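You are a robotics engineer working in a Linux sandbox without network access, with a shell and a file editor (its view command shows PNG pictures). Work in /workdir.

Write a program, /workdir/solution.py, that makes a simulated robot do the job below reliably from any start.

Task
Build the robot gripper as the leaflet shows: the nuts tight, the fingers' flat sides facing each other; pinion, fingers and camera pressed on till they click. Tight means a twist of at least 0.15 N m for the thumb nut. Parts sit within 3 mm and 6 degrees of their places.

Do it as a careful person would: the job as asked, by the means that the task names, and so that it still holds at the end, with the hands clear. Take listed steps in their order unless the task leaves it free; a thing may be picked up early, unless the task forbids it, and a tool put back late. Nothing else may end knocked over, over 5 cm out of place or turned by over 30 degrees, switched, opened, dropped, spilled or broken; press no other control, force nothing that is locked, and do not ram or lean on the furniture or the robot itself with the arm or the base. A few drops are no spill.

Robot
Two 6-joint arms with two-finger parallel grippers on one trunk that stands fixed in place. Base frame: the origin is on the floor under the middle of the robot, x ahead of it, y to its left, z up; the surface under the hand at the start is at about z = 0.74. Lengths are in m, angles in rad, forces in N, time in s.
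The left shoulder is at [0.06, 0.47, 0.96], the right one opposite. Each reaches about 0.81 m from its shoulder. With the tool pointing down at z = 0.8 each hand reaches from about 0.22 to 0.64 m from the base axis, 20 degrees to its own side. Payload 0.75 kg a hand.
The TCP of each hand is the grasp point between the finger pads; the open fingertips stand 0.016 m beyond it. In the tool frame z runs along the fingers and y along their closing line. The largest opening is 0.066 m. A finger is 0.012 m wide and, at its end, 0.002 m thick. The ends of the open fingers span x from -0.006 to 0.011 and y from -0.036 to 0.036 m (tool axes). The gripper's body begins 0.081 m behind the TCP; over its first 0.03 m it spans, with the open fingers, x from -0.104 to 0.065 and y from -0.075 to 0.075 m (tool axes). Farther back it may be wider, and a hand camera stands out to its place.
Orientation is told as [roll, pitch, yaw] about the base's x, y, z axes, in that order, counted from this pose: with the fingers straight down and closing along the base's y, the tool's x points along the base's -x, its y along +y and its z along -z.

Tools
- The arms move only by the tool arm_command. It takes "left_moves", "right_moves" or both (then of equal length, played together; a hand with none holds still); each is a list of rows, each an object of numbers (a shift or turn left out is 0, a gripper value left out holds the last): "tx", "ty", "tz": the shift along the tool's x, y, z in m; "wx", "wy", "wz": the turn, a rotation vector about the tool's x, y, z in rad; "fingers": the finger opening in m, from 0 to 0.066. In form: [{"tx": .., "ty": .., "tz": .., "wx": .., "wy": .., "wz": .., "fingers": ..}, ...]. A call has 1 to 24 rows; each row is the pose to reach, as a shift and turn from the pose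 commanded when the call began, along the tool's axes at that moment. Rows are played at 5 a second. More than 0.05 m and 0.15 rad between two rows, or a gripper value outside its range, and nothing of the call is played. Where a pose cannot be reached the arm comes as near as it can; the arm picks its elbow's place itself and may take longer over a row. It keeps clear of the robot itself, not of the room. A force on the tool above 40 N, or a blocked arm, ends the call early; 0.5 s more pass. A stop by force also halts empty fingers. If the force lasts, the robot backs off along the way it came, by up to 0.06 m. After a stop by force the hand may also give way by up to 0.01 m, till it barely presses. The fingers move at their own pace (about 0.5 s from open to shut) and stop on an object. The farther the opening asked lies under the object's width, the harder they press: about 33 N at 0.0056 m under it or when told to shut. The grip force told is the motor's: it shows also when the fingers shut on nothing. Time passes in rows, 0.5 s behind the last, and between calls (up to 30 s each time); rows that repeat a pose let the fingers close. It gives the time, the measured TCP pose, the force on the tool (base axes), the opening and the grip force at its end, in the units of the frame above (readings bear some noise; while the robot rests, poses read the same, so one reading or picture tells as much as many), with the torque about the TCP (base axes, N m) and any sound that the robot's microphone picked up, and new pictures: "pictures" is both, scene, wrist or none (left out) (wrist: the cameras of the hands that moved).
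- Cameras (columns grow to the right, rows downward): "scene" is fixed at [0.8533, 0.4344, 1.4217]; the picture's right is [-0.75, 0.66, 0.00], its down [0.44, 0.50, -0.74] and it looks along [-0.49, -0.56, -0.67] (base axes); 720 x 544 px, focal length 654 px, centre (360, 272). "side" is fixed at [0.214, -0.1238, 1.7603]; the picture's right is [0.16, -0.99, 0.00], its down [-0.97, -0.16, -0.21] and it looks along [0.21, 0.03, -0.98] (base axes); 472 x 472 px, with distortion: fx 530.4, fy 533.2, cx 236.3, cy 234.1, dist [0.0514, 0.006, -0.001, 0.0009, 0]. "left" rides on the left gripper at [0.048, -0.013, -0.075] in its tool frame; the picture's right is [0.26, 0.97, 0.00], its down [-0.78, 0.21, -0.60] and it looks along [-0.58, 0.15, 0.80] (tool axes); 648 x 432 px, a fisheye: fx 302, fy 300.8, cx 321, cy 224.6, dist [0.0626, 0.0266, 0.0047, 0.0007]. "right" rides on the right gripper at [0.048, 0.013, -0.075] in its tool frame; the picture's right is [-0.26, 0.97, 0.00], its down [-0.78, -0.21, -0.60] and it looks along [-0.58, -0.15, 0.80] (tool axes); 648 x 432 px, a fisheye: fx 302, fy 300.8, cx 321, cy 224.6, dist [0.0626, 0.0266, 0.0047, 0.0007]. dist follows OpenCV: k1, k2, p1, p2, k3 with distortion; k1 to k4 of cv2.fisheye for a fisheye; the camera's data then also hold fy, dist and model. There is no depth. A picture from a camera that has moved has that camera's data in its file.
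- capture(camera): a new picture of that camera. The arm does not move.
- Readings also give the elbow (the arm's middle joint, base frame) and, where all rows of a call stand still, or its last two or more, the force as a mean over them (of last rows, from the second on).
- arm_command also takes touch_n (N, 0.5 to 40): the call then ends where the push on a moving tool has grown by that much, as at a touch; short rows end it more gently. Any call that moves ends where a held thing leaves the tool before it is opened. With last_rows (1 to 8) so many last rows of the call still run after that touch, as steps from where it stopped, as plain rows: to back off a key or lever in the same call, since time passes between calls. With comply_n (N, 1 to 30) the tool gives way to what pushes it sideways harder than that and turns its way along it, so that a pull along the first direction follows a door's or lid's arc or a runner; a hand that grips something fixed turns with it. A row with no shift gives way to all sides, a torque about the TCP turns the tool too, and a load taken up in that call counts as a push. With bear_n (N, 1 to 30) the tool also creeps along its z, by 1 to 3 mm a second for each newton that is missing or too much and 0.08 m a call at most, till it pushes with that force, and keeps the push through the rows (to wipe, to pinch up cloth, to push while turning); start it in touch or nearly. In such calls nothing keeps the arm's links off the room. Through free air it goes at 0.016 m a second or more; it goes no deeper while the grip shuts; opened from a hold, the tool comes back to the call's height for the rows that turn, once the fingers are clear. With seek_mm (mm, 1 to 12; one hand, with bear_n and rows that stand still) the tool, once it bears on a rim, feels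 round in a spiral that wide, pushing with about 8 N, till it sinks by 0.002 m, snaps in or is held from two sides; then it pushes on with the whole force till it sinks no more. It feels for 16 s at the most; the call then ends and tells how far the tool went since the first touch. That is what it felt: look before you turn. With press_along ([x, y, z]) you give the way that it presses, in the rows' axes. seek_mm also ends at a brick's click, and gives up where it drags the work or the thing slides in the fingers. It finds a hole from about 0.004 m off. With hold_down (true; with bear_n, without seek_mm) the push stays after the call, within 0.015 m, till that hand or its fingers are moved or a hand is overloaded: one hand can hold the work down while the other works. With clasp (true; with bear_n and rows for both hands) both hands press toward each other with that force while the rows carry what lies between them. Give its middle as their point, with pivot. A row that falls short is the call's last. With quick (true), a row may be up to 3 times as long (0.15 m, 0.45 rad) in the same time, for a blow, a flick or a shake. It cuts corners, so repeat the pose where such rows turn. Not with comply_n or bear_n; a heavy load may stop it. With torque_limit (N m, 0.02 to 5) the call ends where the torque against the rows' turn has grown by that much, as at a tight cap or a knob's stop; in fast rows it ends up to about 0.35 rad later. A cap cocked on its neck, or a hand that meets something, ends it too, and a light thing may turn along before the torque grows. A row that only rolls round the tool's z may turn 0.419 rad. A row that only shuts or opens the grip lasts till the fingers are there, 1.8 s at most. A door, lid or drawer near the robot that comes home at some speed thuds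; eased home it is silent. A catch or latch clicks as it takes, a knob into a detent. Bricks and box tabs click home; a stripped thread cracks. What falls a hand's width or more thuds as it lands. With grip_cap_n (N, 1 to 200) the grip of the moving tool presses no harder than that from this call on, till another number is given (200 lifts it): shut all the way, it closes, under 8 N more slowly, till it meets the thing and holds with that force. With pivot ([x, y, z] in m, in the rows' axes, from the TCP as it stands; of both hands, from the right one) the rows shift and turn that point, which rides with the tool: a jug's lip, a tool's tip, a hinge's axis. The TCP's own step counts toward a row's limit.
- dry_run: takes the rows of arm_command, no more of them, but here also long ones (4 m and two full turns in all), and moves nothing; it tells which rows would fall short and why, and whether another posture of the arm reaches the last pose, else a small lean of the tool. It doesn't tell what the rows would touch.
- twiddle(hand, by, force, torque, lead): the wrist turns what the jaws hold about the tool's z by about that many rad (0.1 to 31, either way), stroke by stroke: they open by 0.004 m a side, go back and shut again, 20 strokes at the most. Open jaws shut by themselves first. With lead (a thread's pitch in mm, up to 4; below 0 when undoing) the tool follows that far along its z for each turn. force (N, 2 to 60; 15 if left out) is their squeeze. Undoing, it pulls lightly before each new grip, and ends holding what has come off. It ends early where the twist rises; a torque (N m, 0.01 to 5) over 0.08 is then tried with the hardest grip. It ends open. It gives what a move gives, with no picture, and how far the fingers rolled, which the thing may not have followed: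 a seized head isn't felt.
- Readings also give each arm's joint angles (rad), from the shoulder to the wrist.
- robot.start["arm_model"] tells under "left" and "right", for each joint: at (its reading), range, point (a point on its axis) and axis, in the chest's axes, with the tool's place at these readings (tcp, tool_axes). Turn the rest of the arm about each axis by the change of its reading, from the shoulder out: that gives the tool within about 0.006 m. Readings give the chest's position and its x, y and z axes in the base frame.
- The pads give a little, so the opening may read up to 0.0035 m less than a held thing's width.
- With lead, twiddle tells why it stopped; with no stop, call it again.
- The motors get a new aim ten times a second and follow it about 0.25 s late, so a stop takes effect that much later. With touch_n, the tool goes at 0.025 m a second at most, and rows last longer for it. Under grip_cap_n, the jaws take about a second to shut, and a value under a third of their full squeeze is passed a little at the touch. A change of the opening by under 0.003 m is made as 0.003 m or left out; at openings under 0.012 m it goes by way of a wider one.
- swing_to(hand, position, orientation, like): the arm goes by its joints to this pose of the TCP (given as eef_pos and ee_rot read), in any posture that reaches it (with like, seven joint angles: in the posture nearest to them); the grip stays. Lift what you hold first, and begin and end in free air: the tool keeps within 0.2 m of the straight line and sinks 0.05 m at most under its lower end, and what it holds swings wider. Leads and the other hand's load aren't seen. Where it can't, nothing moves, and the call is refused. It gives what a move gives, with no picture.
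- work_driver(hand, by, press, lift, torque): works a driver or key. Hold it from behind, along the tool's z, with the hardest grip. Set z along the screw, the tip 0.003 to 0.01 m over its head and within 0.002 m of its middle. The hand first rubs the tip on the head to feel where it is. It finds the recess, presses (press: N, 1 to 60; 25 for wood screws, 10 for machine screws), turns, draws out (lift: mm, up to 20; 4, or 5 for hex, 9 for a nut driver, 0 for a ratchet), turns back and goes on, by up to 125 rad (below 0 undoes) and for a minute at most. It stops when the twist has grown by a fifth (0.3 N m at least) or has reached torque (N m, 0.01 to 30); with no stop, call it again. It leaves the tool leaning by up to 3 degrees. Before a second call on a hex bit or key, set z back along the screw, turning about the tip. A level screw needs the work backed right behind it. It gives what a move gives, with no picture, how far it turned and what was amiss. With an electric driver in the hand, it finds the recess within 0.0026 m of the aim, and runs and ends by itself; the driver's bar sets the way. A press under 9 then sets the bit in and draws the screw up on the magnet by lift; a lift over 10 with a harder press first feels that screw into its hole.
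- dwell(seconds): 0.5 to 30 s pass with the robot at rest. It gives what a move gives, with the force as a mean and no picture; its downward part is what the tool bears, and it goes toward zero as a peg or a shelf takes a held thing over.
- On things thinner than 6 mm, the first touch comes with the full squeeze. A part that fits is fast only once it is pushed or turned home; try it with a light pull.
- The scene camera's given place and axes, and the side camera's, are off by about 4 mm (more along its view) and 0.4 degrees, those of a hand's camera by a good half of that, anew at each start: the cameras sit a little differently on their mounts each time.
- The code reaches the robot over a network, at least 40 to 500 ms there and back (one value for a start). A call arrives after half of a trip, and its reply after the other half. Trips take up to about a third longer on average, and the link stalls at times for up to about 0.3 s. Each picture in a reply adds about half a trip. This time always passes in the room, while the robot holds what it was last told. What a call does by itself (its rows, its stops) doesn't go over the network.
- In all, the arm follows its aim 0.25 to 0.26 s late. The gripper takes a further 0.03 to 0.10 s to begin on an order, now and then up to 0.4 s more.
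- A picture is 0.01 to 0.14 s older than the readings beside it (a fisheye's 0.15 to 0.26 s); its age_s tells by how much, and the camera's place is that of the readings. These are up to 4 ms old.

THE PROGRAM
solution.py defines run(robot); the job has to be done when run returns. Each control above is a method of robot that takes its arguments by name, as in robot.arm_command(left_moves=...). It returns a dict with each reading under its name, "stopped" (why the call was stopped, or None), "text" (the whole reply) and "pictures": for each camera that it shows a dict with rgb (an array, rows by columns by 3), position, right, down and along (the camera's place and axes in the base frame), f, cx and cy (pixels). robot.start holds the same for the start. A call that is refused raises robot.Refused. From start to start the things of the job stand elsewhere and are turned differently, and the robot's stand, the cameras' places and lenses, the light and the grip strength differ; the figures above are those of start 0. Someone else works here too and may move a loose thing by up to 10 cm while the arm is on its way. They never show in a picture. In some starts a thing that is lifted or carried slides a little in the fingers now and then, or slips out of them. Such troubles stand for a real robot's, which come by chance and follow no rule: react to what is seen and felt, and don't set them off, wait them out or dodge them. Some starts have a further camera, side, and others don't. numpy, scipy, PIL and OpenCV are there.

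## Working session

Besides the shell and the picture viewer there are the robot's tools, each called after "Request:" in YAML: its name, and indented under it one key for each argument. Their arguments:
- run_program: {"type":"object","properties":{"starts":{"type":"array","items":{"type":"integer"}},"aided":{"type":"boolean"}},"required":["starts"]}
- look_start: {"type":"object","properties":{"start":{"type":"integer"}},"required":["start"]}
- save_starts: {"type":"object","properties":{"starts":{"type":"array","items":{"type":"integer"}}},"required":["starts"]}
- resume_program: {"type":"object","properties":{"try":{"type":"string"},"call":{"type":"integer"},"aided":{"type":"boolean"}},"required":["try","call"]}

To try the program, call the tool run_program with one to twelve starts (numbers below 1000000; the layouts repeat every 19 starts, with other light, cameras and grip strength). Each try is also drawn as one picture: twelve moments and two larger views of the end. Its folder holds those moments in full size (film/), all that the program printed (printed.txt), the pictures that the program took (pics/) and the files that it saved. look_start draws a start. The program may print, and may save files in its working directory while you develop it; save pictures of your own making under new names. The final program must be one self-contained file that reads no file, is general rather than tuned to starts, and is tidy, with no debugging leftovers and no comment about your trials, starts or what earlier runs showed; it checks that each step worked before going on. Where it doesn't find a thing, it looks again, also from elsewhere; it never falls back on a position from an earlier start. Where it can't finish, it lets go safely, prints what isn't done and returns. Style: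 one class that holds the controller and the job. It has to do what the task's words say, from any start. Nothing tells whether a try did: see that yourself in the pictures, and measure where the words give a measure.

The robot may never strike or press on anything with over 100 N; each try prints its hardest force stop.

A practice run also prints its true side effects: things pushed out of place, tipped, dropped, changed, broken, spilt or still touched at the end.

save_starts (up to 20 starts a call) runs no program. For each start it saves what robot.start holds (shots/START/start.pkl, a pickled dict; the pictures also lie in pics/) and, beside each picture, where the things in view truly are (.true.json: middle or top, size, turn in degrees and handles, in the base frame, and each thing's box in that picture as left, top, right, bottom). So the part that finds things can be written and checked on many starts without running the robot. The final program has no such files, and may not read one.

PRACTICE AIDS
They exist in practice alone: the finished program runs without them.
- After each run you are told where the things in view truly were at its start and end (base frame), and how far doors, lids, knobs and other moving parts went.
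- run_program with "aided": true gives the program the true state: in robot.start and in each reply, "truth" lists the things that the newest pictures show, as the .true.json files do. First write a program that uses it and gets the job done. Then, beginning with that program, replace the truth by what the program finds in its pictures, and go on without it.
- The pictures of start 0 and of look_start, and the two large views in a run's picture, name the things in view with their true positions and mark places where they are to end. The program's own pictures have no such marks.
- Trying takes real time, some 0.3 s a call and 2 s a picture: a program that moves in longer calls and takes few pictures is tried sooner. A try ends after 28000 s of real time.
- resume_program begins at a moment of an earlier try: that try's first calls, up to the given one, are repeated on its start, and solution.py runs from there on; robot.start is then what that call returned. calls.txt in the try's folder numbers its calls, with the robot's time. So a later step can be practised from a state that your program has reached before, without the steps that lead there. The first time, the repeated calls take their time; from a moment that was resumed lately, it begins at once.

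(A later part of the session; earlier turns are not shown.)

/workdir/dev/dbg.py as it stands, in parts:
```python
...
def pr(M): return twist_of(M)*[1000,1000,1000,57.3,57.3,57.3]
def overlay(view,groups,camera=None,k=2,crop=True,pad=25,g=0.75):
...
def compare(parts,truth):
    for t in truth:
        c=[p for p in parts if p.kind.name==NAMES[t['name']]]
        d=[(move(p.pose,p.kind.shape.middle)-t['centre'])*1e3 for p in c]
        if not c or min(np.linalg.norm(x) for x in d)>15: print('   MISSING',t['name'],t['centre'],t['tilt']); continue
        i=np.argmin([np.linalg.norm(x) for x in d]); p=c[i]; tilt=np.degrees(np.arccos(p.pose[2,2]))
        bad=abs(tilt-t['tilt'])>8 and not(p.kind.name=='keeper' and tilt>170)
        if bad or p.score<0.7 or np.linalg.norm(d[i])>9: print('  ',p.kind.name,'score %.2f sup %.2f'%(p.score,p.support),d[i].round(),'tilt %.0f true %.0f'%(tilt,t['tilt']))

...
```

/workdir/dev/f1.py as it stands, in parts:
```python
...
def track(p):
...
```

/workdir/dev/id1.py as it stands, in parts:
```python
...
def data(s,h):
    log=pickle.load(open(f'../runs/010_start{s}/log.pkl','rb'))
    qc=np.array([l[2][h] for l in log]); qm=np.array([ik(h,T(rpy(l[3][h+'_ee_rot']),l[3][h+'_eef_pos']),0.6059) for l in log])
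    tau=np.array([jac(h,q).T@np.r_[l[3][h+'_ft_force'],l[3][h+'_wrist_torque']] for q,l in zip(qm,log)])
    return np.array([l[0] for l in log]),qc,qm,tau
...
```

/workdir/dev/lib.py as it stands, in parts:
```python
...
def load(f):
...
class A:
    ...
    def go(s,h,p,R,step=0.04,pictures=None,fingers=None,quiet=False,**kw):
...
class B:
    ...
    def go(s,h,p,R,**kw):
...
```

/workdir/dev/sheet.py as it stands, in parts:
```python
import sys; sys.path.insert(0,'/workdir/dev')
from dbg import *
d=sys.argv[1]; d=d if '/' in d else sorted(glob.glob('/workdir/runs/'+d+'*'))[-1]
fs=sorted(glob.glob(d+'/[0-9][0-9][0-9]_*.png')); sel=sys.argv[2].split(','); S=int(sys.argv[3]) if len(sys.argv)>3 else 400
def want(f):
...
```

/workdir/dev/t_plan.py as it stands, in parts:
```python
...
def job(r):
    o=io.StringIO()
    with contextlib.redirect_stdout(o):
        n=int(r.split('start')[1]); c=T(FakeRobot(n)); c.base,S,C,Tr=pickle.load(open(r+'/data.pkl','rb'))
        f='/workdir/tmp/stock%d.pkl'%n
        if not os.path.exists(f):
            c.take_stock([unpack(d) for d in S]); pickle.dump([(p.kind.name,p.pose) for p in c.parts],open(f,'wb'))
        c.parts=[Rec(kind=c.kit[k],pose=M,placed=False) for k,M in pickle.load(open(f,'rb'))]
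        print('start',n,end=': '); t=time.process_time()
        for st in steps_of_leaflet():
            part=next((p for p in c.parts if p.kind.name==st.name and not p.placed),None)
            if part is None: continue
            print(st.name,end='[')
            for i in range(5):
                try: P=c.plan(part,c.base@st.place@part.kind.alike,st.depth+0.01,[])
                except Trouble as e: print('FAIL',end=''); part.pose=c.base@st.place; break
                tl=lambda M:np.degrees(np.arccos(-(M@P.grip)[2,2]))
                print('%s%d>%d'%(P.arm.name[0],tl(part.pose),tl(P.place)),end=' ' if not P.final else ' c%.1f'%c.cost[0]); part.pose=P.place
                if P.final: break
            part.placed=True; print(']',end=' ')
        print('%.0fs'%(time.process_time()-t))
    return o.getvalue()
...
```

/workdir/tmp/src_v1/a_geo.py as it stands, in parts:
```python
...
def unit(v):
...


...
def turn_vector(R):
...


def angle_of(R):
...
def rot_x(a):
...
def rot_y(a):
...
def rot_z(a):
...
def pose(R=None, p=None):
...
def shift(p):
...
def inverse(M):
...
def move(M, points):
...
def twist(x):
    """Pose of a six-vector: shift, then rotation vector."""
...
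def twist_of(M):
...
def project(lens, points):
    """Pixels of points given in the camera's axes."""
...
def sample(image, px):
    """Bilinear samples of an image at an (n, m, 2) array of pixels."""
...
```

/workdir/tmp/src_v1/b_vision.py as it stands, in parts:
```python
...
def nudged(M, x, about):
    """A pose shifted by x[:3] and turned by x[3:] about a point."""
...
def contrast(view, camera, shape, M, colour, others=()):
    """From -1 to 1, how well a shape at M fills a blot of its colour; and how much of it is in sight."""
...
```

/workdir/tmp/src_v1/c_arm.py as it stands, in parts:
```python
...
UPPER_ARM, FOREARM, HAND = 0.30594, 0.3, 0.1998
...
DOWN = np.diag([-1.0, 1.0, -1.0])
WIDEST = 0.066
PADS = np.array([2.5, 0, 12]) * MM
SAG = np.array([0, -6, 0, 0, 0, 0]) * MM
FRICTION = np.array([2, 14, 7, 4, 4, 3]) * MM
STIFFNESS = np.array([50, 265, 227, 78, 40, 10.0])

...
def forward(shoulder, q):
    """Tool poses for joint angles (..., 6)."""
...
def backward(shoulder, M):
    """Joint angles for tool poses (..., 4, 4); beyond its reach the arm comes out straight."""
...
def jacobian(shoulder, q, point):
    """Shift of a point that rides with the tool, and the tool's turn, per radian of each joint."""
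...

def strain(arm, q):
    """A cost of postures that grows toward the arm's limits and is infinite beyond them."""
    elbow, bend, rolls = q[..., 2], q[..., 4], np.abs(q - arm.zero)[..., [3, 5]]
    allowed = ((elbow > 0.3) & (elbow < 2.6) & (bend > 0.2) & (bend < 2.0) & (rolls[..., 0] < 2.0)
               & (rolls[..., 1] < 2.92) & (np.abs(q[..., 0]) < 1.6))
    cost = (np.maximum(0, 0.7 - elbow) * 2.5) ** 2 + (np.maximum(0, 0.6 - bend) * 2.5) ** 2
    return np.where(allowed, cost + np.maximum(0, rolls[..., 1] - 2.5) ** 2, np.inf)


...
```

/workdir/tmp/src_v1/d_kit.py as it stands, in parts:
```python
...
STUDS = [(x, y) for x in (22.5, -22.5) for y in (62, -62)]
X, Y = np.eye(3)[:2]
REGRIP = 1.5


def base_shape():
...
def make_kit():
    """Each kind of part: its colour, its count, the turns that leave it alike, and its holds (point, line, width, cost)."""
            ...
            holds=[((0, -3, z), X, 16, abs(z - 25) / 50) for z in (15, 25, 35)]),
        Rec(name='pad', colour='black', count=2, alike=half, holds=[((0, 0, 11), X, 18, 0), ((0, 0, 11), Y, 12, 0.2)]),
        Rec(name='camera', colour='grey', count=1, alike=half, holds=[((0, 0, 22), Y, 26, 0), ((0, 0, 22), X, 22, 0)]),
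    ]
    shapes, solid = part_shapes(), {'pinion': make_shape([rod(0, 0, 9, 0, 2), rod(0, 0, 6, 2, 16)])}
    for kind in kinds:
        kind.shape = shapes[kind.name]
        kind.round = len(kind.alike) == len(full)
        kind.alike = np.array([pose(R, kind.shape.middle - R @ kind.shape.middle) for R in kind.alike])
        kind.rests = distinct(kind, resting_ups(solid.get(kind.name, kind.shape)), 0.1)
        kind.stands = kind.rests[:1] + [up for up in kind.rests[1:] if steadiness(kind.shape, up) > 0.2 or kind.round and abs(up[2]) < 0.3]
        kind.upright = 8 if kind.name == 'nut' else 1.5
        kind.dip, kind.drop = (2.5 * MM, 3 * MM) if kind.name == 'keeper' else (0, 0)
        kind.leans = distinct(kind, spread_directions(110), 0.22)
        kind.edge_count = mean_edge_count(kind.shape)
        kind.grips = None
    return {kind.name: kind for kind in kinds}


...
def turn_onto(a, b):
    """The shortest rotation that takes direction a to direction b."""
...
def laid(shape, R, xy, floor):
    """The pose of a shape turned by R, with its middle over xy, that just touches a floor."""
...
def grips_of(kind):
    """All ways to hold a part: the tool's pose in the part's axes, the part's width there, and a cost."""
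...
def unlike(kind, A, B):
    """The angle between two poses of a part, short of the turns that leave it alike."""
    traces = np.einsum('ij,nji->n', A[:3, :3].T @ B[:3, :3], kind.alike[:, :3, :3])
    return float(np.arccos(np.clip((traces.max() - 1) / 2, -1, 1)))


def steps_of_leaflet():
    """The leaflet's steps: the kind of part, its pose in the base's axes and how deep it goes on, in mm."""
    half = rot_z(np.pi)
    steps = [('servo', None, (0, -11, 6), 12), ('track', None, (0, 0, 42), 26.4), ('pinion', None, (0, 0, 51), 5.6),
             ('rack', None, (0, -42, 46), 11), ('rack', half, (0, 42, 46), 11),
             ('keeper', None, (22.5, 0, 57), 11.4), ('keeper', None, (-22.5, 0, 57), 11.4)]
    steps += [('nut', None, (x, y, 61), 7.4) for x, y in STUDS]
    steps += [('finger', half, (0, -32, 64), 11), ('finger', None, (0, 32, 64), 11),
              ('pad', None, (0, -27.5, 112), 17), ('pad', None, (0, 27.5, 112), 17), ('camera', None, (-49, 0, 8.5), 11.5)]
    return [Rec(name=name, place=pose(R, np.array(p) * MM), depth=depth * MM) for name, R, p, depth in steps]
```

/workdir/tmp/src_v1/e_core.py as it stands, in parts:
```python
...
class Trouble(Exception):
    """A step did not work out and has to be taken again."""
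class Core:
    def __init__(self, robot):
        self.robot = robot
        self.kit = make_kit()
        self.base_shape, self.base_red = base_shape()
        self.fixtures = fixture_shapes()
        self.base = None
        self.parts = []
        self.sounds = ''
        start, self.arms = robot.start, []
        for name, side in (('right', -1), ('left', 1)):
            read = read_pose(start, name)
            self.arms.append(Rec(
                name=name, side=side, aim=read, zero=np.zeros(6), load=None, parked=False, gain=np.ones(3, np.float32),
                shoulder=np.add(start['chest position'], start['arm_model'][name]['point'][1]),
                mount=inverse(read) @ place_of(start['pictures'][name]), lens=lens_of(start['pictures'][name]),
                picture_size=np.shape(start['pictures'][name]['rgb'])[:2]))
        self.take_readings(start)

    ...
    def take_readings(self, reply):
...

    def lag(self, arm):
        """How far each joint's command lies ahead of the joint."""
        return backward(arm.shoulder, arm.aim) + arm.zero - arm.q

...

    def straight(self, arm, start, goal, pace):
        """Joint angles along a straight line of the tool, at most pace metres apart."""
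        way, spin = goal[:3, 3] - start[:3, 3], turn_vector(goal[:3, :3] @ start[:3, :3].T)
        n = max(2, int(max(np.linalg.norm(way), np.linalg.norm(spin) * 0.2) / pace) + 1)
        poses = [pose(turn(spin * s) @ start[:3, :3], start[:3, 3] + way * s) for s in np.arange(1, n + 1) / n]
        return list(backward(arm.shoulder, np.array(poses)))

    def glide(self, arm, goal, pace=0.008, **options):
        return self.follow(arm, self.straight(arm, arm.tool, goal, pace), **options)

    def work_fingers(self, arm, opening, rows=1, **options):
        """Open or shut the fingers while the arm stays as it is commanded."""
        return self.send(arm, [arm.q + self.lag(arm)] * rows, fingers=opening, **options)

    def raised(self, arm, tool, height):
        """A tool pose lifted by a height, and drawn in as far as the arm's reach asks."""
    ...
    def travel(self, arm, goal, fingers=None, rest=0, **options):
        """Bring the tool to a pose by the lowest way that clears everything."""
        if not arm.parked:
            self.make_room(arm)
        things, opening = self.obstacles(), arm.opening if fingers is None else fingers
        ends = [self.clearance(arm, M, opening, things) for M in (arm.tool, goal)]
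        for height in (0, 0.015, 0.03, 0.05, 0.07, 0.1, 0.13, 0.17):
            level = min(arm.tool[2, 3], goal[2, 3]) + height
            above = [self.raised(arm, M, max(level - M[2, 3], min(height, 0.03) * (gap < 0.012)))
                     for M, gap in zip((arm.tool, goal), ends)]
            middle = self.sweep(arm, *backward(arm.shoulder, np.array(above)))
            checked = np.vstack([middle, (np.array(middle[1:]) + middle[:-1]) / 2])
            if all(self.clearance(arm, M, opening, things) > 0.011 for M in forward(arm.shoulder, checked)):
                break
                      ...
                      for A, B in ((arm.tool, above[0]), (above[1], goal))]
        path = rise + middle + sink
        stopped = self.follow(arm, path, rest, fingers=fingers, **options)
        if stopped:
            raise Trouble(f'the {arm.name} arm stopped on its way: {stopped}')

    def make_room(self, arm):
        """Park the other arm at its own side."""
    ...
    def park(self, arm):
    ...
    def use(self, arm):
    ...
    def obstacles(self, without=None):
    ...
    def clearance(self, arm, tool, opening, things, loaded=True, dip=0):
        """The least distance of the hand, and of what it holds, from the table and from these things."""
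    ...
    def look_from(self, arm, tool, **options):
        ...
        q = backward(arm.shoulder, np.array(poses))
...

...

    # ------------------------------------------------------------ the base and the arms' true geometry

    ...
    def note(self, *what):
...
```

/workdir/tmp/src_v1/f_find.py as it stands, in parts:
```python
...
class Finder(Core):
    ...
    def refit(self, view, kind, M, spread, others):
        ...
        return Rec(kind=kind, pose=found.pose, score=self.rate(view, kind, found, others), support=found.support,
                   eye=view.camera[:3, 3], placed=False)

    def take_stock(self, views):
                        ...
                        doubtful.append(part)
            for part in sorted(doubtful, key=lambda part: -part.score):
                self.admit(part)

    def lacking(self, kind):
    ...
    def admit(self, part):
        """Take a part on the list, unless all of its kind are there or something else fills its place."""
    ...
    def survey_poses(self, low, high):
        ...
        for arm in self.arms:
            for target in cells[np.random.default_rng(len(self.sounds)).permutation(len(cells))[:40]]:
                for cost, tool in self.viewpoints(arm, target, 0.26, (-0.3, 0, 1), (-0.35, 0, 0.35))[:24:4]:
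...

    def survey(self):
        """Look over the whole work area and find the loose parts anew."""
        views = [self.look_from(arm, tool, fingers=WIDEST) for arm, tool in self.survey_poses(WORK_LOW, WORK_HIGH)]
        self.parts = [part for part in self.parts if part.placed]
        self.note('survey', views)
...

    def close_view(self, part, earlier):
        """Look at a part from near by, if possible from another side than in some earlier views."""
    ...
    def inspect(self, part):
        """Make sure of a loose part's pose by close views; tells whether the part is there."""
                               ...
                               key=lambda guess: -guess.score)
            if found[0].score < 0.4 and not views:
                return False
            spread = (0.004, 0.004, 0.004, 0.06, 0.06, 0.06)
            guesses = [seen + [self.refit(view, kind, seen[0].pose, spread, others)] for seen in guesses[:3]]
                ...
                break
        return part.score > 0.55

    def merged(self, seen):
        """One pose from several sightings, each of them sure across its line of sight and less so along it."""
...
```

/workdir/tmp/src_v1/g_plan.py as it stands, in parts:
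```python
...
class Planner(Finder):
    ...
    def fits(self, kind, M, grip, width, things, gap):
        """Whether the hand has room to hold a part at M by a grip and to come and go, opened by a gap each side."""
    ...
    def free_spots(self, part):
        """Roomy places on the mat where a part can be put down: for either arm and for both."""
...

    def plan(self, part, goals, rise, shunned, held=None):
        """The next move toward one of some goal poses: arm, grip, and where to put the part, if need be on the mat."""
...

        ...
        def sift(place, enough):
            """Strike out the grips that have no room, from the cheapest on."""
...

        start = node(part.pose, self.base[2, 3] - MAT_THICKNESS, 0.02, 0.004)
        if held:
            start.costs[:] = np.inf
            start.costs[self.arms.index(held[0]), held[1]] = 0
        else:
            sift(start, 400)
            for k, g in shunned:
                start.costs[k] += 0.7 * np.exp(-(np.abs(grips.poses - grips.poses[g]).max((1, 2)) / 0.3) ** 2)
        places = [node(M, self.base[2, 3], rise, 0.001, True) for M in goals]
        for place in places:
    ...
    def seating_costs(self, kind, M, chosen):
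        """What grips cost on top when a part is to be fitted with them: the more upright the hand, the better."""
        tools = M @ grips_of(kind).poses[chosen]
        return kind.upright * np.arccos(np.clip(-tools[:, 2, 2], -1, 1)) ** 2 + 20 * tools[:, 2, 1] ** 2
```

View /workdir/tmp/a.png

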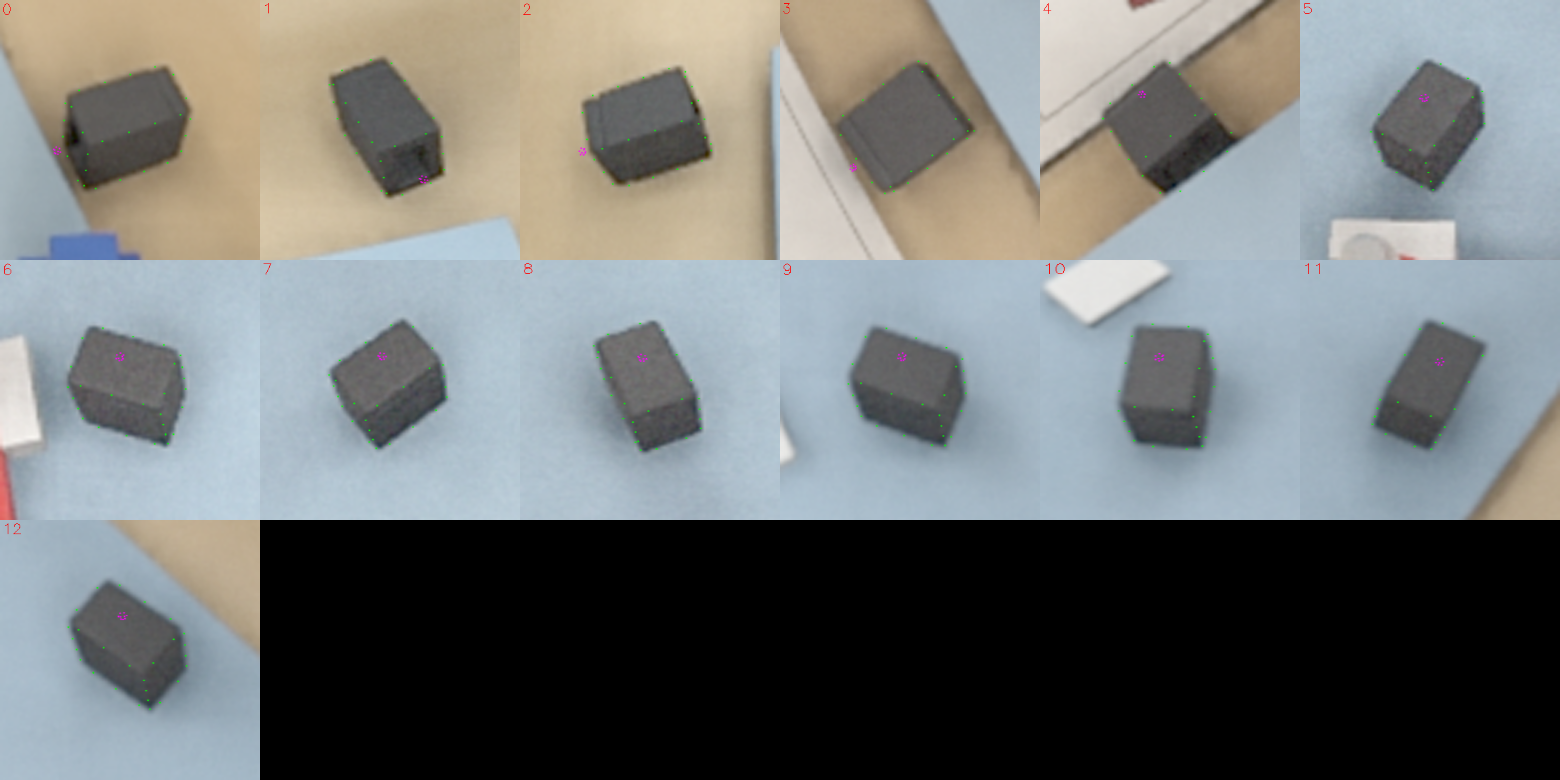

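```bash
cd /workdir; python - <<'E'
import re
def sub(f,a,b,n=1):
    s=open(f).read(); assert s.count(a)>=1,(f,a); open(f,'w').write(s.replace(a,b) if n==0 else s.replace(a,b,n))
f='src/c_arm.py'
sub(f,'''SAG = np.array([0, -6, 0, 0, 0, 0]) * MM
FRICTION = np.array([2, 14, 7, 4, 4, 3]) * MM
''','''ARM_SAG, HAND_SAG = np.array([[0, 0.04, 0.032, 0, 0, 0], [0, 0.002, 0, 0.008, 0.0065, 0]])
FRICTION, LOAD_FRICTION = np.array([[0.0024, 0, 0.007, 0.003, 0.0033, 0.0027], [0, 0.029, 0, 0, 0, 0]])
''')
sub(f,'''def strain(arm, q):''','''def leads(arm, q):
    """How far the commands have to lead the joints in a posture: against the arm's weight, and against friction."""
    J = jacobian(arm.shoulder, q, move(forward(arm.shoulder, q), (0, 0, -HAND)))
    hand = np.cross(J[3:].T, forward(arm.shoulder, q)[:3, 2])[:, 2]
    return ARM_SAG * J[2] + HAND_SAG * hand, FRICTION + LOAD_FRICTION * np.abs(J[2] + 0.1 * hand)


def strain(arm, q):''')

f='src/e_core.py'
sub(f,"""        self.sounds = ''
""","""        self.sounds = ''
        self.decoys = []
        self.rng = np.random.default_rng(0)
        self.steps = steps_of_leaflet()
""")
sub(f,"name=name, side=side, aim=read, zero","name=name, side=side, aim=read, anchored=False, zero")
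a=open(f).read(); i=a.index("    def lag(self, arm):"); j=a.index("    def straight(self")
a=a[:i]+'''    def anchor(self, arm):
        """Tell the arm to rest where it is; after that its commanded pose is known exactly."""
        aim = forward(arm.shoulder, arm.q - arm.zero + leads(arm, arm.q)[0])
        angles = Rotation.from_matrix(aim[:3, :3] @ DOWN.T).as_euler('xyz')
        try:
            self.take_readings(self.robot.swing_to(hand=arm.name, position=aim[:3, 3].tolist(), orientation=angles.tolist(),
                                                   like=self.reply[arm.name + '_joint angles']))
            arm.anchored = not self.reply['stopped']
        except self.robot.Refused:
            arm.anchored = False
        arm.aim = aim if arm.anchored else arm.read
        self.note('anchor', arm)

    def lag(self, arm):
        """How far each joint's command lies ahead of the joint."""
        return backward(arm.shoulder, arm.aim) + arm.zero - arm.q

    def send(self, arm, aims, fingers=None, **options):
        """Command these joint angles, one a row; gives the reason if the robot stopped short."""
        aims = np.array(aims) - arm.zero
        aims[:, 2] = np.maximum(aims[:, 2], 0.15)
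        poses = [arm.aim]
        for M in forward(arm.shoulder, aims):
            last, step = poses[-1], twist_of(inverse(poses[-1]) @ M)
            n = int(max(np.linalg.norm(step[:3]) / 0.048, np.linalg.norm(step[3:]) / 0.145)) + 1
            poses += [last @ twist(step * i / n) for i in range(1, n)] + [M]
        for first in range(1, len(poses), 24):
            back, chunk = inverse(arm.aim), poses[first:first + 24]
            rows = [dict(zip(('tx', 'ty', 'tz', 'wx', 'wy', 'wz'), map(float, twist_of(back @ M)))) for M in chunk]
            if fingers is not None:
                rows[0]['fingers'] = float(np.clip(fingers, 0, WIDEST))
            last_chunk = first + 24 >= len(poses)
            wanted = {key: value for key, value in options.items() if last_chunk or key != 'pictures'}
            self.take_readings(self.robot.arm_command(**{arm.name + '_moves': rows}, **wanted))
            self.sounds += self.reply['text']
            arm.aim = chunk[-1]
            stopped = self.reply['stopped'] or ('a row fell short' if 'short by' in self.reply['text'] else None)
            if stopped:
                self.anchor(arm)
            if arm.load and arm.opening < 0.3 * arm.load.width:
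                self.lose_load(arm)
            if stopped:
                return stopped
        return None

    def lose_load(self, arm):
        name, arm.load = arm.load.kind.name, None
        raise Trouble(f'the {name} slipped out of the fingers')

    def drive(self, arm, aims, **options):
        """Command joint angles on a move that should run to its end."""
        stopped = self.send(arm, aims, **options)
        if stopped:
            raise Trouble(f'the {arm.name} arm was stopped: {stopped}')

    def aims_along(self, arm, path, rest=0):
        """The commands that take the joints through a path, leading each by what friction and sag hold it back."""
        q, (sag, friction), aims = arm.q, leads(arm, arm.q), []
        drag = np.clip(self.lag(arm) - sag, -friction, friction)
        for goal in path:
            sag, friction = leads(arm, goal)
            drag = drag + (friction * np.sign(goal - q) - drag) * np.minimum(1, np.abs(goal - q) / 0.002)
            aims.append(goal + sag + drag)
            q = goal
        return aims + aims[-1:] * rest

    def follow(self, arm, path, rest=0, **options):
        self.drive(arm, self.aims_along(arm, path, rest), **options)

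    def relax(self, arm, **options):
        """Take all push off the hand."""
        self.drive(arm, [arm.q + leads(arm, arm.q)[0]] * 2, **options)

'''+a[j:]
a=a.replace("        return self.follow(arm, self.straight(arm, arm.tool, goal, pace), **options)","        self.follow(arm, self.straight(arm, arm.tool, goal, pace), **options)")
a=a.replace("        return self.send(arm, [arm.q + self.lag(arm)] * rows, fingers=opening, **options)","        self.drive(arm, [arm.q + self.lag(arm)], fingers=opening, **options)").replace("def work_fingers(self, arm, opening, rows=1, **options)","def work_fingers(self, arm, opening, **options)")
a=a.replace('''        path = rise + middle + sink
        stopped = self.follow(arm, path, rest, fingers=fingers, **options)
        if stopped:
            raise Trouble(f'the {arm.name} arm stopped on its way: {stopped}')
''','''        self.follow(arm, rise + middle + sink, rest, fingers=fingers, **options)
''')
a=a.replace('''            self.make_room(arm)
        things, opening''','''            self.make_room(arm)
        if not arm.anchored:
            self.anchor(arm)
        things, opening''')
open(f,'w').write(a)

f='src/d_kit.py'
sub(f,"""        kind.alike = np.array([pose(R, kind.shape.middle - R @ kind.shape.middle) for R in kind.alike])
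""","""        looks = kind.alike + [rot_x(np.pi), rot_y(np.pi)] * (kind.name == 'pad')
        kind.alike, kind.looks_alike = (np.array([pose(R, kind.shape.middle - R @ kind.shape.middle) for R in turns])
                                        for turns in (kind.alike, looks))
""")
sub(f,'''short of the turns that leave it alike."""
    traces = np.einsum('ij,nji->n', A[:3, :3].T @ B[:3, :3], kind.alike[:, :3, :3])''','''short of the turns that leave its outline alike."""
    traces = np.einsum('ij,nji->n', A[:3, :3].T @ B[:3, :3], kind.looks_alike[:, :3, :3])''')
a=open(f).read(); i=a.index("def steps_of_leaflet")
a=a[:i]+'''def steps_of_leaflet():
    """The leaflet's steps: the kind of part, its pose in the base's axes, how deep it goes on (mm), and its slider.

    A slider is a rack with its finger and pad; it is free to move along the track."""
    half = rot_z(np.pi)
    steps = [('servo', None, (0, -11, 6), 12, 0), ('track', None, (0, 0, 42), 26.4, 0), ('pinion', None, (0, 0, 51), 5.6, 0),
             ('rack', None, (0, -42, 46), 11, -1), ('rack', half, (0, 42, 46), 11, 1),
             ('keeper', None, (22.5, 0, 57), 11.4, 0), ('keeper', None, (-22.5, 0, 57), 11.4, 0)]
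    steps += [('nut', None, (x, y, 61), 7.4, 0) for x, y in STUDS]
    steps += [('finger', half, (0, -32, 65), 10, -1), ('finger', None, (0, 32, 65), 10, 1),
              ('pad', None, (0, -27.5, 113.2), 16.3, -1), ('pad', None, (0, 27.5, 113.2), 16.3, 1),
              ('camera', None, (-49, 0, 8.5), 11.5, 0)]
    return [Rec(name=name, place=pose(R, np.array(p) * MM), depth=depth * MM, slider=slider, part=None, done=False)
            for name, R, p, depth, slider in steps]
'''
open(f,'w').write(a)
E
grep -n "short by\|out of reach" -r runs/0[0-3]*/calls.log | head -3 | cut -c1-500
```

```text
runs/030_start0/calls.log:22:22 55.5 arm_command ['right hand out of reach, approached as far as the arm can: row 8 (row 8: the arm is stretched; short by 0.012 m and 0.0 rad)']
```

```bash
cd /workdir; python - <<'E'
def sub(f,a,b,n=1):
    s=open(f).read(); assert s.count(a)>=1,(f,a); open(f,'w').write(s.replace(a,b) if n==0 else s.replace(a,b,n))
f='src/f_find.py'
sub(f,"np.random.default_rng(len(self.sounds)).permutation","self.rng.permutation")
sub(f,"eye=view.camera[:3, 3], placed=False)","eye=view.camera[:3, 3], step=None, failures=0, shunned=[])")
sub(f,"self.parts = [part for part in self.parts if part.placed]","self.parts = [part for part in self.parts if part.step]")
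sub(f,"""            for part in sorted(doubtful, key=lambda part: -part.score):
                self.admit(part)
""","""            for part in sorted(doubtful, key=lambda part: self.doubt(part) - part.score):
                self.admit(part)

    def doubt(self, part):
        \"\"\"How often a close look found no such part at this place.\"\"\"
        middle = move(part.pose, part.kind.shape.middle)
        return sum(kind is part.kind and np.linalg.norm(middle - point) < 0.02 for kind, point in self.decoys)
""")
sub(f,"""            if found[0].score < 0.4 and not views:
                return False
""","""            if found[0].score < 0.4 and not views:
                return False
""")
sub(f,"""                break
        return part.score > 0.55
""","""                break
        if part.score > 0.55 and kind.name == 'pad':
            self.find_open_end(part, views)
        return part.score > 0.55

    def find_open_end(self, pad, views):
        \"\"\"Turn a pad's pose end for end if its hole, a dark patch in one end face, is at the other end.\"\"\"
        shape, evidence = pad.kind.shape, 0
        inner, rim = (np.stack([*np.meshgrid(np.linspace(-x, x, 7), ys), np.zeros((2, 7))], -1) * MM
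                      for x, ys in ((4, (-0.8, 0.8)), (7, (-4.2, 4.2))))
        for k in range(6):
            if k >= len(views):
                if abs(evidence) > 0.4:
                    break
                views.append(self.close_view(pad, views))
            view = views[k]
            M = inverse(view.camera) @ self.refit(view, pad.kind, pad.pose, np.repeat([0.003, 0.05], 3), self.obstacles(pad)).pose
            facing = unit(inverse(M)[:3, 3] - shape.middle)[2]
            end = UP * (shape.high if facing > 0 else shape.low)
            a, b = (sample(view.image, project(view.lens, move(M, points + end))).mean() + 4 for points in (inner, rim))
            evidence += np.clip(np.log(a / b) / 0.09 + 1, -1.5, 1) * np.sign(facing) * max(0, abs(facing) - 0.15)
        self.note('open end', pad, evidence, len(views))
        if evidence < 0:
            pad.pose = pad.pose @ pad.kind.looks_alike[-1]
""")
f='src/g_plan.py'
sub(f,"def plan(self, part, goals, rise, shunned, held=None):","def plan(self, part, goals, rise):")
sub(f,"""        if held:
            start.costs[:] = np.inf
            start.costs[self.arms.index(held[0]), held[1]] = 0
        else:
            sift(start, 400)
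            for k, g in shunned:
                start.costs[k] += 0.7 * np.exp(-(np.abs(grips.poses - grips.poses[g]).max((1, 2)) / 0.3) ** 2)
""","""        sift(start, 400)
        for arm, g in part.shunned:
            start.costs[int(arm is self.arms[1])] += 0.7 * np.exp(-(np.abs(grips.poses - grips.poses[g]).max((1, 2)) / 0.3) ** 2)
""")
sub(f,"""        \"\"\"What grips cost on top when a part is to be fitted with them: the more upright the hand, the better.\"\"\"
        tools = M @ grips_of(kind).poses[chosen]
        return kind.upright * np.arccos(np.clip(-tools[:, 2, 2], -1, 1)) ** 2 + 20 * tools[:, 2, 1] ** 2""",
"""        \"\"\"What grips cost on top when a part is to be fitted with them: best is an upright hand on a bent arm.\"\"\"
        tools = M @ grips_of(kind).poses[chosen]
        slant = kind.upright * np.arccos(np.clip(-tools[:, 2, 2], -1, 1)) ** 2 + 20 * tools[:, 2, 1] ** 2
        return np.array([slant + 3 * strain(arm, backward(arm.shoulder, tools)) for arm in self.arms])""")
sub('src/d_kit.py',"kind.upright = 8 if","kind.upright = 3 if")
E
cat > src/h_hand.py <<'E'
from g_plan import *


class Handler(Planner):

    # ------------------------------------------------------------ taking and putting down

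    def come_down(self, arm, tool):
        """Move in along the fingers to a pose, and once more with a correction if the hand ends too far off."""
        goal = tool
        for _ in range(3):
            near = goal @ shift((0, 0, -0.007))
            self.follow(arm, self.straight(arm, arm.tool, near, 0.012) + self.straight(arm, near, goal, 0.0025))
            error = move(arm.tool, PADS) - move(tool, PADS)
            self.note('down', arm, tool)
            if not 1.5 * MM < np.linalg.norm(error) < 6 * MM:
                break
            goal = shift(-0.8 * error) @ goal
        return np.linalg.norm(error) < 4 * MM

    def grasp(self, part, plan):
        """Check the part from just above, close on it, lift it and see how it sits in the fingers."""
        arm, kind, things = self.use(plan.arm), part.kind, self.obstacles(part)
        gap = next((gap for gap in (0.012, 0.008) if self.fits(kind, part.pose, plan.grip, plan.width, things, gap)), 0.004)
        opening = min(WIDEST, plan.width + 2 * gap)
        view = self.look_from(arm, part.pose @ plan.grip @ shift((0, 0, -0.035)), fingers=opening)
        seen = self.refit(view, kind, part.pose, (0.003, 0.003, 0.001, 0.03, 0.03, 0.001 if kind.round else 0.08), things)
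        self.note('hover', view, seen, part)
        part.shunned.append((arm, plan.index))
        if seen.score < 0.45:
            raise Trouble(f'the {kind.name} is not where it was seen')
        part.pose = seen.pose
        if not self.come_down(arm, part.pose @ plan.grip):
            raise Trouble(f'the hand met something beside the {kind.name}')
        self.work_fingers(arm, 0)
        self.note('shut', arm, part.pose @ plan.grip, plan)
        if not -0.0055 < arm.opening - plan.width < 0.003:
            self.work_fingers(arm, opening)
            raise Trouble(f'the fingers did not close on the {kind.name} as they should')
        hold = inverse(arm.tool) @ part.pose
        point = move(hold @ plan.grip, PADS)
        hold = nudged(hold, np.r_[0, -point[1], 0, turn_vector(turn_onto((hold @ plan.grip)[:3, 1], Y))], point)
        arm.load = Rec(kind=kind, part=part, hold=hold, grip=plan.grip, width=plan.width, support=0.65)
        self.parts = [other for other in self.parts if other is not part]
        self.glide(arm, self.raised(arm, arm.tool, 0.035), rest=1, pictures='wrist')
        self.check_hold(arm, self.hand_view(arm))

    def check_hold(self, arm, view):
        """Measure how the part sits in the fingers; it may have slid or turned between them."""
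        load, shape = arm.load, arm.load.kind.shape
        others = [(other, inverse(view.tool) @ M) for other, M in self.obstacles()]
        bodies, sights, spread = [(shape, np.eye(4))], [(view, arm.mount)], (0.002, 0.0003, 0.001, 0.01, 0.03, 0.01)
        found = fit(bodies, load.hold, sights, spread, (4, 3, 2, 1.5, 1, 1), None, others)
        if found.support < 0.8 * load.support:
            for x, z, a in itertools.product((0, -0.003, 0.003), (0, 0.003), (0, -0.12, 0.12, -0.3, 0.3)):
                guess = nudged(load.hold, np.array([x, 0, z, 0, a, 0]), PADS)
                other = fit(bodies, guess, sights, np.multiply(spread, 2), (7, 5, 3, 2, 1.5, 1, 1), None, others)
                if other.support > found.support + 0.03:
                    found = other
        self.note('hold', view, arm, found)
        load.hold, load.support = found.pose, found.support
        if found.support < 0.25 or angle_of(load.hold @ load.grip) > 0.45:
            raise Trouble(f'the {load.kind.name} sits badly in the fingers')

    def put_down(self, arm, place):
        """Set the held part on the mat and leave it."""
        load = arm.load
        self.travel(arm, shift((0, 0, 0.015)) @ place @ inverse(load.hold), rest=1, pictures='wrist')
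        if load.support > 0.25:
            self.check_hold(arm, self.hand_view(arm))
        self.glide(arm, shift((0, 0, -MM)) @ place @ inverse(load.hold), 0.003)
        self.let_go(arm, 0.004)

    def stow(self, arm):
        """Put the held part on a free spot of the mat, as nearly as it is held as it can rest."""
        load, kind, things, options = arm.load, arm.load.kind, self.obstacles(), []
        R = (arm.tool @ load.hold)[:3, :3]
        up = max((R @ N[:3, :3] @ up for up in kind.rests for N in kind.alike), key=lambda up: up[2])
        for spot, a, rise in itertools.product(self.free_spots(load.part), np.arange(24) * np.pi / 12, (0, 0.004, 0.012)):
            place = laid(kind.shape, rot_z(a) @ turn_onto(up, UP) @ R, spot[:2], self.base[2, 3] + rise)
            tool = place @ inverse(load.hold)
            options.append((min(strain(arm, backward(arm.shoulder, tool)), 99) + 300 * rise, place, tool))
        options.sort(key=lambda option: option[0])
        load.support = 0
        self.put_down(arm, next((place for _, place, tool in options if self.clearance(
            arm, tool, min(WIDEST, arm.opening + 0.01), things, False) > 0), options[0][1]))

    def let_go(self, arm, gap):
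        load, opening = arm.load, max(arm.opening, arm.load.width)
        load.part.pose, arm.load = arm.tool @ load.hold, None
        self.parts.append(load.part)
        self.work_fingers(arm, min(WIDEST, opening + 2 * gap))
        self.glide(arm, arm.tool @ shift((0, 0, -0.03)))

    def pick_part(self, step):
        """A loose part for a step, just seen from near by."""
        kind = self.kit[step.name]
        for surveys in range(4):
            loose = [part for part in self.parts if part.kind is kind and not part.step]
            if any(part.failures < 3 for part in loose) or loose and surveys:
                part = min(loose, key=lambda part: part.failures + np.linalg.norm((part.pose - self.base @ step.place)[:3, 3]))
                if self.inspect(part):
                    return part
                self.decoys.append((kind, move(part.pose, kind.shape.middle)))
            self.survey()
        raise Trouble(f'no {kind.name} was found')

    def fetch(self, step):
        """Bring a part into a hand that can fit it; gives that arm and the part's goal in the base's axes."""
        part, kind = self.pick_part(step), self.kit[step.name]
        part.failures += 1
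        for _ in range(6):
            plan = self.plan(part, shift(UP * kind.drop) @ self.base @ step.place @ kind.alike, step.depth + 0.01)
            self.note('move', part, plan)
            self.grasp(part, plan)
            if plan.final:
                return plan.arm, inverse(self.base) @ shift(-UP * kind.drop) @ plan.place
            self.put_down(plan.arm, plan.place)
            part.shunned = []
            if not self.inspect(part):
                break
        raise Trouble(f'the {kind.name} could not be brought to hand')
E
cat > src/i_fit.py <<'E'
from h_hand import *


class Fitter(Handler):

    # ------------------------------------------------------------ watching the work

    def fitted(self, slider):
        return [(part.kind.shape, part.place) for part in self.parts if part.step and part.step.slider == slider]

    def held(self, view, base):
        """What the hand of a view holds, with its pose in the base's axes."""
        load = view.arm.load
        return [(load.kind.shape, inverse(base) @ view.tool @ load.hold)] if load else []

    def sight_assembly(self, view, guess):
        """The pose of the base by a picture of it and of the parts that are fixed on it."""
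        others = [(shape, guess @ N) for shape, N in self.held(view, guess) + self.fitted(-1) + self.fitted(1)]
        bodies, sights = [(self.base_shape, np.eye(4))] + self.fitted(0), [(view, view.camera)]
        found = fit(bodies, guess, sights, np.repeat([0.002, 0.01], 3), (5, 4, 3, 2, 1.5, 1, 1), None, others)
        if found.support < 0.45:
            for start in [self.base] + [shift(0.003 * way) @ guess for way in (X, -X, Y, -Y, UP)]:
                other = fit(bodies, start, sights, np.repeat([0.003, 0.03], 3), (7, 5, 3, 2, 1.5, 1, 1), None, others)
                found = max(found, other, key=lambda item: item.support)
        self.note('assembly', view, found, guess)
        return found.pose

    def sight_slider(self, view, base, slider, tries=(0,)):
        """How a rack, with what is on it, is displaced from its place; tries are further shifts to search at."""
        group = [part for part in self.parts if part.step and part.step.slider == slider]
        others = [(self.base_shape, np.eye(4))] + self.fitted(0) + self.fitted(-slider) + self.held(view, base)
        bodies, sights = [(part.kind.shape, part.goal) for part in group], [(view, inverse(base) @ view.camera)]
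        known, spread = group[0].place @ inverse(group[0].goal), (0.0004, 0.003, 0.0004, 0.004, 0.008, 0.01)
        found = max((fit(bodies, shift(Y * y) @ known, sights, spread, (4, 3, 2, 1.5, 1, 1), None, others) for y in tries),
                    key=lambda item: item.support - 5 * abs(item.pose[1, 3] - known[1, 3]))
        self.note('slider', view, base, slider, found, bodies)
        if found.support < 0.3:
            return known
        self.set_slider(slider, move(found.pose, group[0].goal[:3, 3])[1] - group[0].goal[1, 3])
        return found.pose

    def set_slider(self, slider, y):
        for part in self.parts:
            if part.step and part.step.slider == slider:
                part.place = shift(Y * y) @ part.goal
                part.pose = self.base @ part.place

    def observe(self, arm, job, tries=(0,)):
        """From the last picture: how far the held part is from its goal, in the base's axes."""
        view = self.hand_view(arm)
        self.check_hold(arm, view)
        job.base = self.sight_assembly(view, job.base)
        if job.step.slider and self.fitted(job.step.slider):
            entry = job.place[:3, 3] + UP * job.step.depth
            job.goal = shift((move(self.sight_slider(view, job.base, job.step.slider, tries), entry) - entry) * (1, 1, 0)) @ job.place
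        return self.misplacement(arm, job)

    def misplacement(self, arm, job):
        at = inverse(job.base) @ arm.tool @ arm.load.hold
        return np.r_[at[:3, 3] - job.goal[:3, 3], turn_vector(at[:3, :3] @ job.goal[:3, :3].T)]

    # ------------------------------------------------------------ fitting a part

    def joints_for(self, arm, job, offset):
        """The joint angles that put the held part at an offset from its goal, by what was learnt so far."""
        M = shift(offset) @ job.goal
        return backward(arm.shoulder, self.base @ nudged(M, job.bias, M[:3, 3]) @ inverse(arm.load.hold))

    def push(self, arm, force):
        """The lead of the joints that makes the hand press its part down with a force."""
        return -force * jacobian(arm.shoulder, arm.q, (arm.tool @ arm.load.hold)[:3, 3])[2] / STIFFNESS

    def land(self, arm, job, aside, high, low, in_air=False):
        """Hop to one height over the goal and come down to another, each joint always from the same side; learn from it."""
        top, end = (self.joints_for(arm, job, np.r_[aside, height]) for height in (high, low))
        (sag, friction), level = leads(arm, end), np.array([1, 0, 0, 1, 0, 1])
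        drag = friction * np.where(level, 1, np.sign(end - top))
        rise = backward(arm.shoulder, shift((0, 0, max(0, high - self.misplacement(arm, job)[2]))) @ arm.tool)
        aims = [rise + sag - drag * (1 - level)] * 2 + [top + sag - drag * (1 + level)]
        n = int((high - low) / 0.002) + 1
        aims += [top + (end - top) * k / n + sag + drag * (1 - 3 * level * max(0, 1 - k / 3)) for k in range(1, n + 1)]
        meant, hold = shift(np.r_[aside, low]) @ job.goal, arm.load.hold
        self.drive(arm, aims + aims[-1:], pictures='wrist')
        off = self.observe(arm, job)
        at = inverse(job.base) @ arm.tool @ hold
        error = np.r_[(at - meant)[:3, 3] * (1, 1, in_air), turn_vector(at[:3, :3] @ meant[:3, :3].T)]
        limit = np.repeat([0.008, 0.06], 3)
        job.bias = np.clip(job.bias - error * max(0.35, 0.8 / (1 + job.landings / 2)), -limit, limit)
        job.landings += 1
        self.note('try', job, off, arm, aside)
        return off

    def approach(self, arm, job):
        """Bring the held part just over its goal."""
        depth, at_goal = job.step.depth, self.base @ job.goal @ inverse(arm.load.hold)
        self.travel(arm, shift((0, 0, depth + 0.015)) @ at_goal, rest=1, pictures='wrist')
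        self.observe(arm, job, np.arange(-5, 6) * 0.002)
        if not np.isfinite(strain(arm, self.joints_for(arm, job, UP * depth))):
            raise Trouble(f'the {job.step.name} cannot reach its place as it is held')
        self.land(arm, job, (0, 0), depth + 0.013, depth + 0.005, True)

    def likely_spots(self, job):
        """Where to try next, beside where the goal is seen: the likeliest spot that the misses so far leave."""
        steps = np.linspace(-2.5, 2.5, 21) * MM
        grid = np.stack(np.meshgrid(steps, steps), -1)
        chance = np.exp(-0.5 * (grid ** 2).sum(-1) / (0.7 * MM) ** 2)
        while True:
            for miss in job.misses:
                chance *= 1 - 0.7 * np.exp(-0.5 * ((grid - miss) ** 2).sum(-1) / (0.45 * MM) ** 2)
            job.misses = []
            yield grid.reshape(-1, 2)[cv2.GaussianBlur(chance, (0, 0), 2).argmax()]

    def engage(self, arm, job):
        """Set the part down on its place again and again till it goes in, and let it sink; gives the height left."""
        depth = job.step.depth
        for aside in itertools.islice(self.likely_spots(job), 30):
            off = self.land(arm, job, aside, depth + 0.007, depth - 0.005)
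            if off[2] < depth - 0.0022:
                left = self.sink(arm, job, off[2])
                if left < off[2] - 0.003 or left < job.kind.drop + 0.003:
                    return left
            job.misses.append(off[:2])
        raise Trouble(f'the {job.step.name} does not go on')

    def sink(self, arm, job, height):
        """Lower a part that has gone in till it meets something; gives the height left."""
        start, whole = arm.tool, height - job.kind.drop + (0 if job.kind.drop else 0.003)
        stages = max(1, int(np.ceil(whole / 0.007)))
        for k in range(stages):
            a, b = (shift(-UP * max(whole, 0) * i / stages) @ start for i in (k, k + 1))
            self.follow(arm, self.straight(arm, a, b, 0.002), rest=1)
            if arm.tool[2, 3] - b[2, 3] > 0.0045:
                break
        self.note('sink', job, arm, height - start[2, 3] + arm.tool[2, 3])
        return height - start[2, 3] + arm.tool[2, 3]

    def press(self, arm, job):
        """Press the part home, harder stage by stage till it clicks if it is one that does."""
        start, lead = arm.tool, self.lag(arm) - leads(arm, arm.q)[0]
        for force in job.kind.forces:
            if job.kind.clicks and 'snap' in self.sounds:
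                break
            q = backward(arm.shoulder, shift(UP * (arm.tool - start)[2, 3]) @ start)
            before, lead = lead, self.push(arm, force)
            stopped = self.send(arm, [q + leads(arm, q)[0] + before + (lead - before) * share for share in (0.4, 0.7, 1, 1)])
            self.note('press', job, arm, force, (arm.tool - start)[2, 3])
            if stopped:
                break
        self.relax(arm, pictures='wrist')
        off = self.observe(arm, job)
        self.note('home', job, off, arm)
        return 'snap' in self.sounds if job.kind.clicks else off[2] < job.kind.drop + 0.0035

    def line_up(self, arm, job):
        """Slide the held part, with its rack, along the track to its place."""
        for _ in range(4):
            y = (inverse(job.base) @ arm.tool @ arm.load.hold - job.place)[1, 3]
            self.set_slider(job.step.slider, y)
            self.note('line', y)
            if abs(y) < 0.9 * MM:
                break
            self.glide(arm, shift(-y * job.base[:3, 1]) @ arm.tool, 0.0012, rest=1, pictures='wrist')
            self.set_slider(job.step.slider, y + (inverse(job.base) @ arm.tool @ arm.load.hold - job.place)[1, 3] - y)
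            self.observe(arm, job)

    def fit_part(self, step):
        arm, goal = self.fetch(step)
        job = Rec(step=step, kind=arm.load.kind, base=self.base, place=goal, goal=goal, bias=np.zeros(6), landings=0, misses=[])
        self.note('fetched', step, arm, job)
        self.finish_part(arm, job)

    def finish_part(self, arm, job):
        step, self.sounds = job.step, ''
        if step.name == 'nut':
            return self.start_nut(arm, job)
        self.approach(arm, job)
        for _ in range(3):
            self.engage(arm, job)
            if self.press(arm, job):
                break
        else:
            raise Trouble(f'the {step.name} does not go home')
        if step.slider:
            self.line_up(arm, job)
        self.leave(arm, job)
        self.glide(arm, self.raised(arm, arm.tool, 0.02), fingers=WIDEST, rest=1, pictures='wrist')
        self.check_part(self.hand_view(arm), step.part, job.base)

    def leave(self, arm, job):
        """Let go of a part that is on its place."""
        part, y = arm.load.part, (inverse(job.base) @ arm.tool @ arm.load.hold - job.place)[1, 3]
        part.step, job.step.part, part.goal = job.step, part, job.place
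        part.place = shift(Y * y * abs(job.step.slider)) @ job.place
        gap = next((gap for gap in (0.005, 0.003) if self.clearance(
            arm, arm.tool, min(WIDEST, arm.load.width + 2 * gap), self.obstacles(), False) > MM), 0.002)
        try:
            self.let_go(arm, gap)
        finally:
            part.pose = self.base @ part.place

    def check_part(self, view, part, base):
        """How far a fitted part is from its place, by a picture."""
        base = self.sight_assembly(view, base)
        others = [(self.base_shape, np.eye(4))] + [(p.kind.shape, p.place) for p in self.parts if p.step and p is not part]
        found = fit([(part.kind.shape, np.eye(4))], part.place, [(view, inverse(base) @ view.camera)], np.repeat([0.002, 0.03], 3),
                    (5, 4, 3, 2, 1.5, 1, 1), None, others)
        self.note('placed', view, part, found, base)
        return found
E
cat > src/j_nut.py <<'E'
from i_fit import *


class Nuts(Fitter):

    # ------------------------------------------------------------ the thumb nuts

    def can_turn_at(self, arm, tool, things, opening):
        q = backward(arm.shoulder, tool)
        return np.isfinite(strain(arm, q)) and q[2] > 0.5 and self.clearance(arm, tool, opening, things, False) > MM

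    def arc(self, arm, tool, centre, things, opening, most):
        """Tool poses on a clockwise turn about an upright axis, as far as the hand can go."""
        poses = []
        while len(poses) < most:
            following = nudged(tool, np.r_[0, 0, 0, -UP * STROKE_STEP * (len(poses) + 1)], centre)
            if not self.can_turn_at(arm, following, things, opening):
                break
            poses.append(following)
        return poses

    def start_nut(self, arm, job):
        """Set a nut on its stud and turn it till the thread holds it against a light pull."""
        step, things = job.step, self.obstacles()
        centre = move(self.base @ shift(UP * step.depth) @ step.place, (0, 0, 0))

        def merit(place):
            tool = self.base @ shift(UP * step.depth) @ place @ inverse(arm.load.hold)
            if not self.can_turn_at(arm, tool, things, NUT_OPENING):
                return -np.inf
            high = backward(arm.shoulder, shift(UP * 0.015) @ tool)
            return STROKE_STEP * len(self.arc(arm, tool, centre, things, arm.load.width, 14)) - 3 * strain(arm, high)

        job.place = job.goal = max([job.place] + list(step.place @ job.kind.alike), key=merit)
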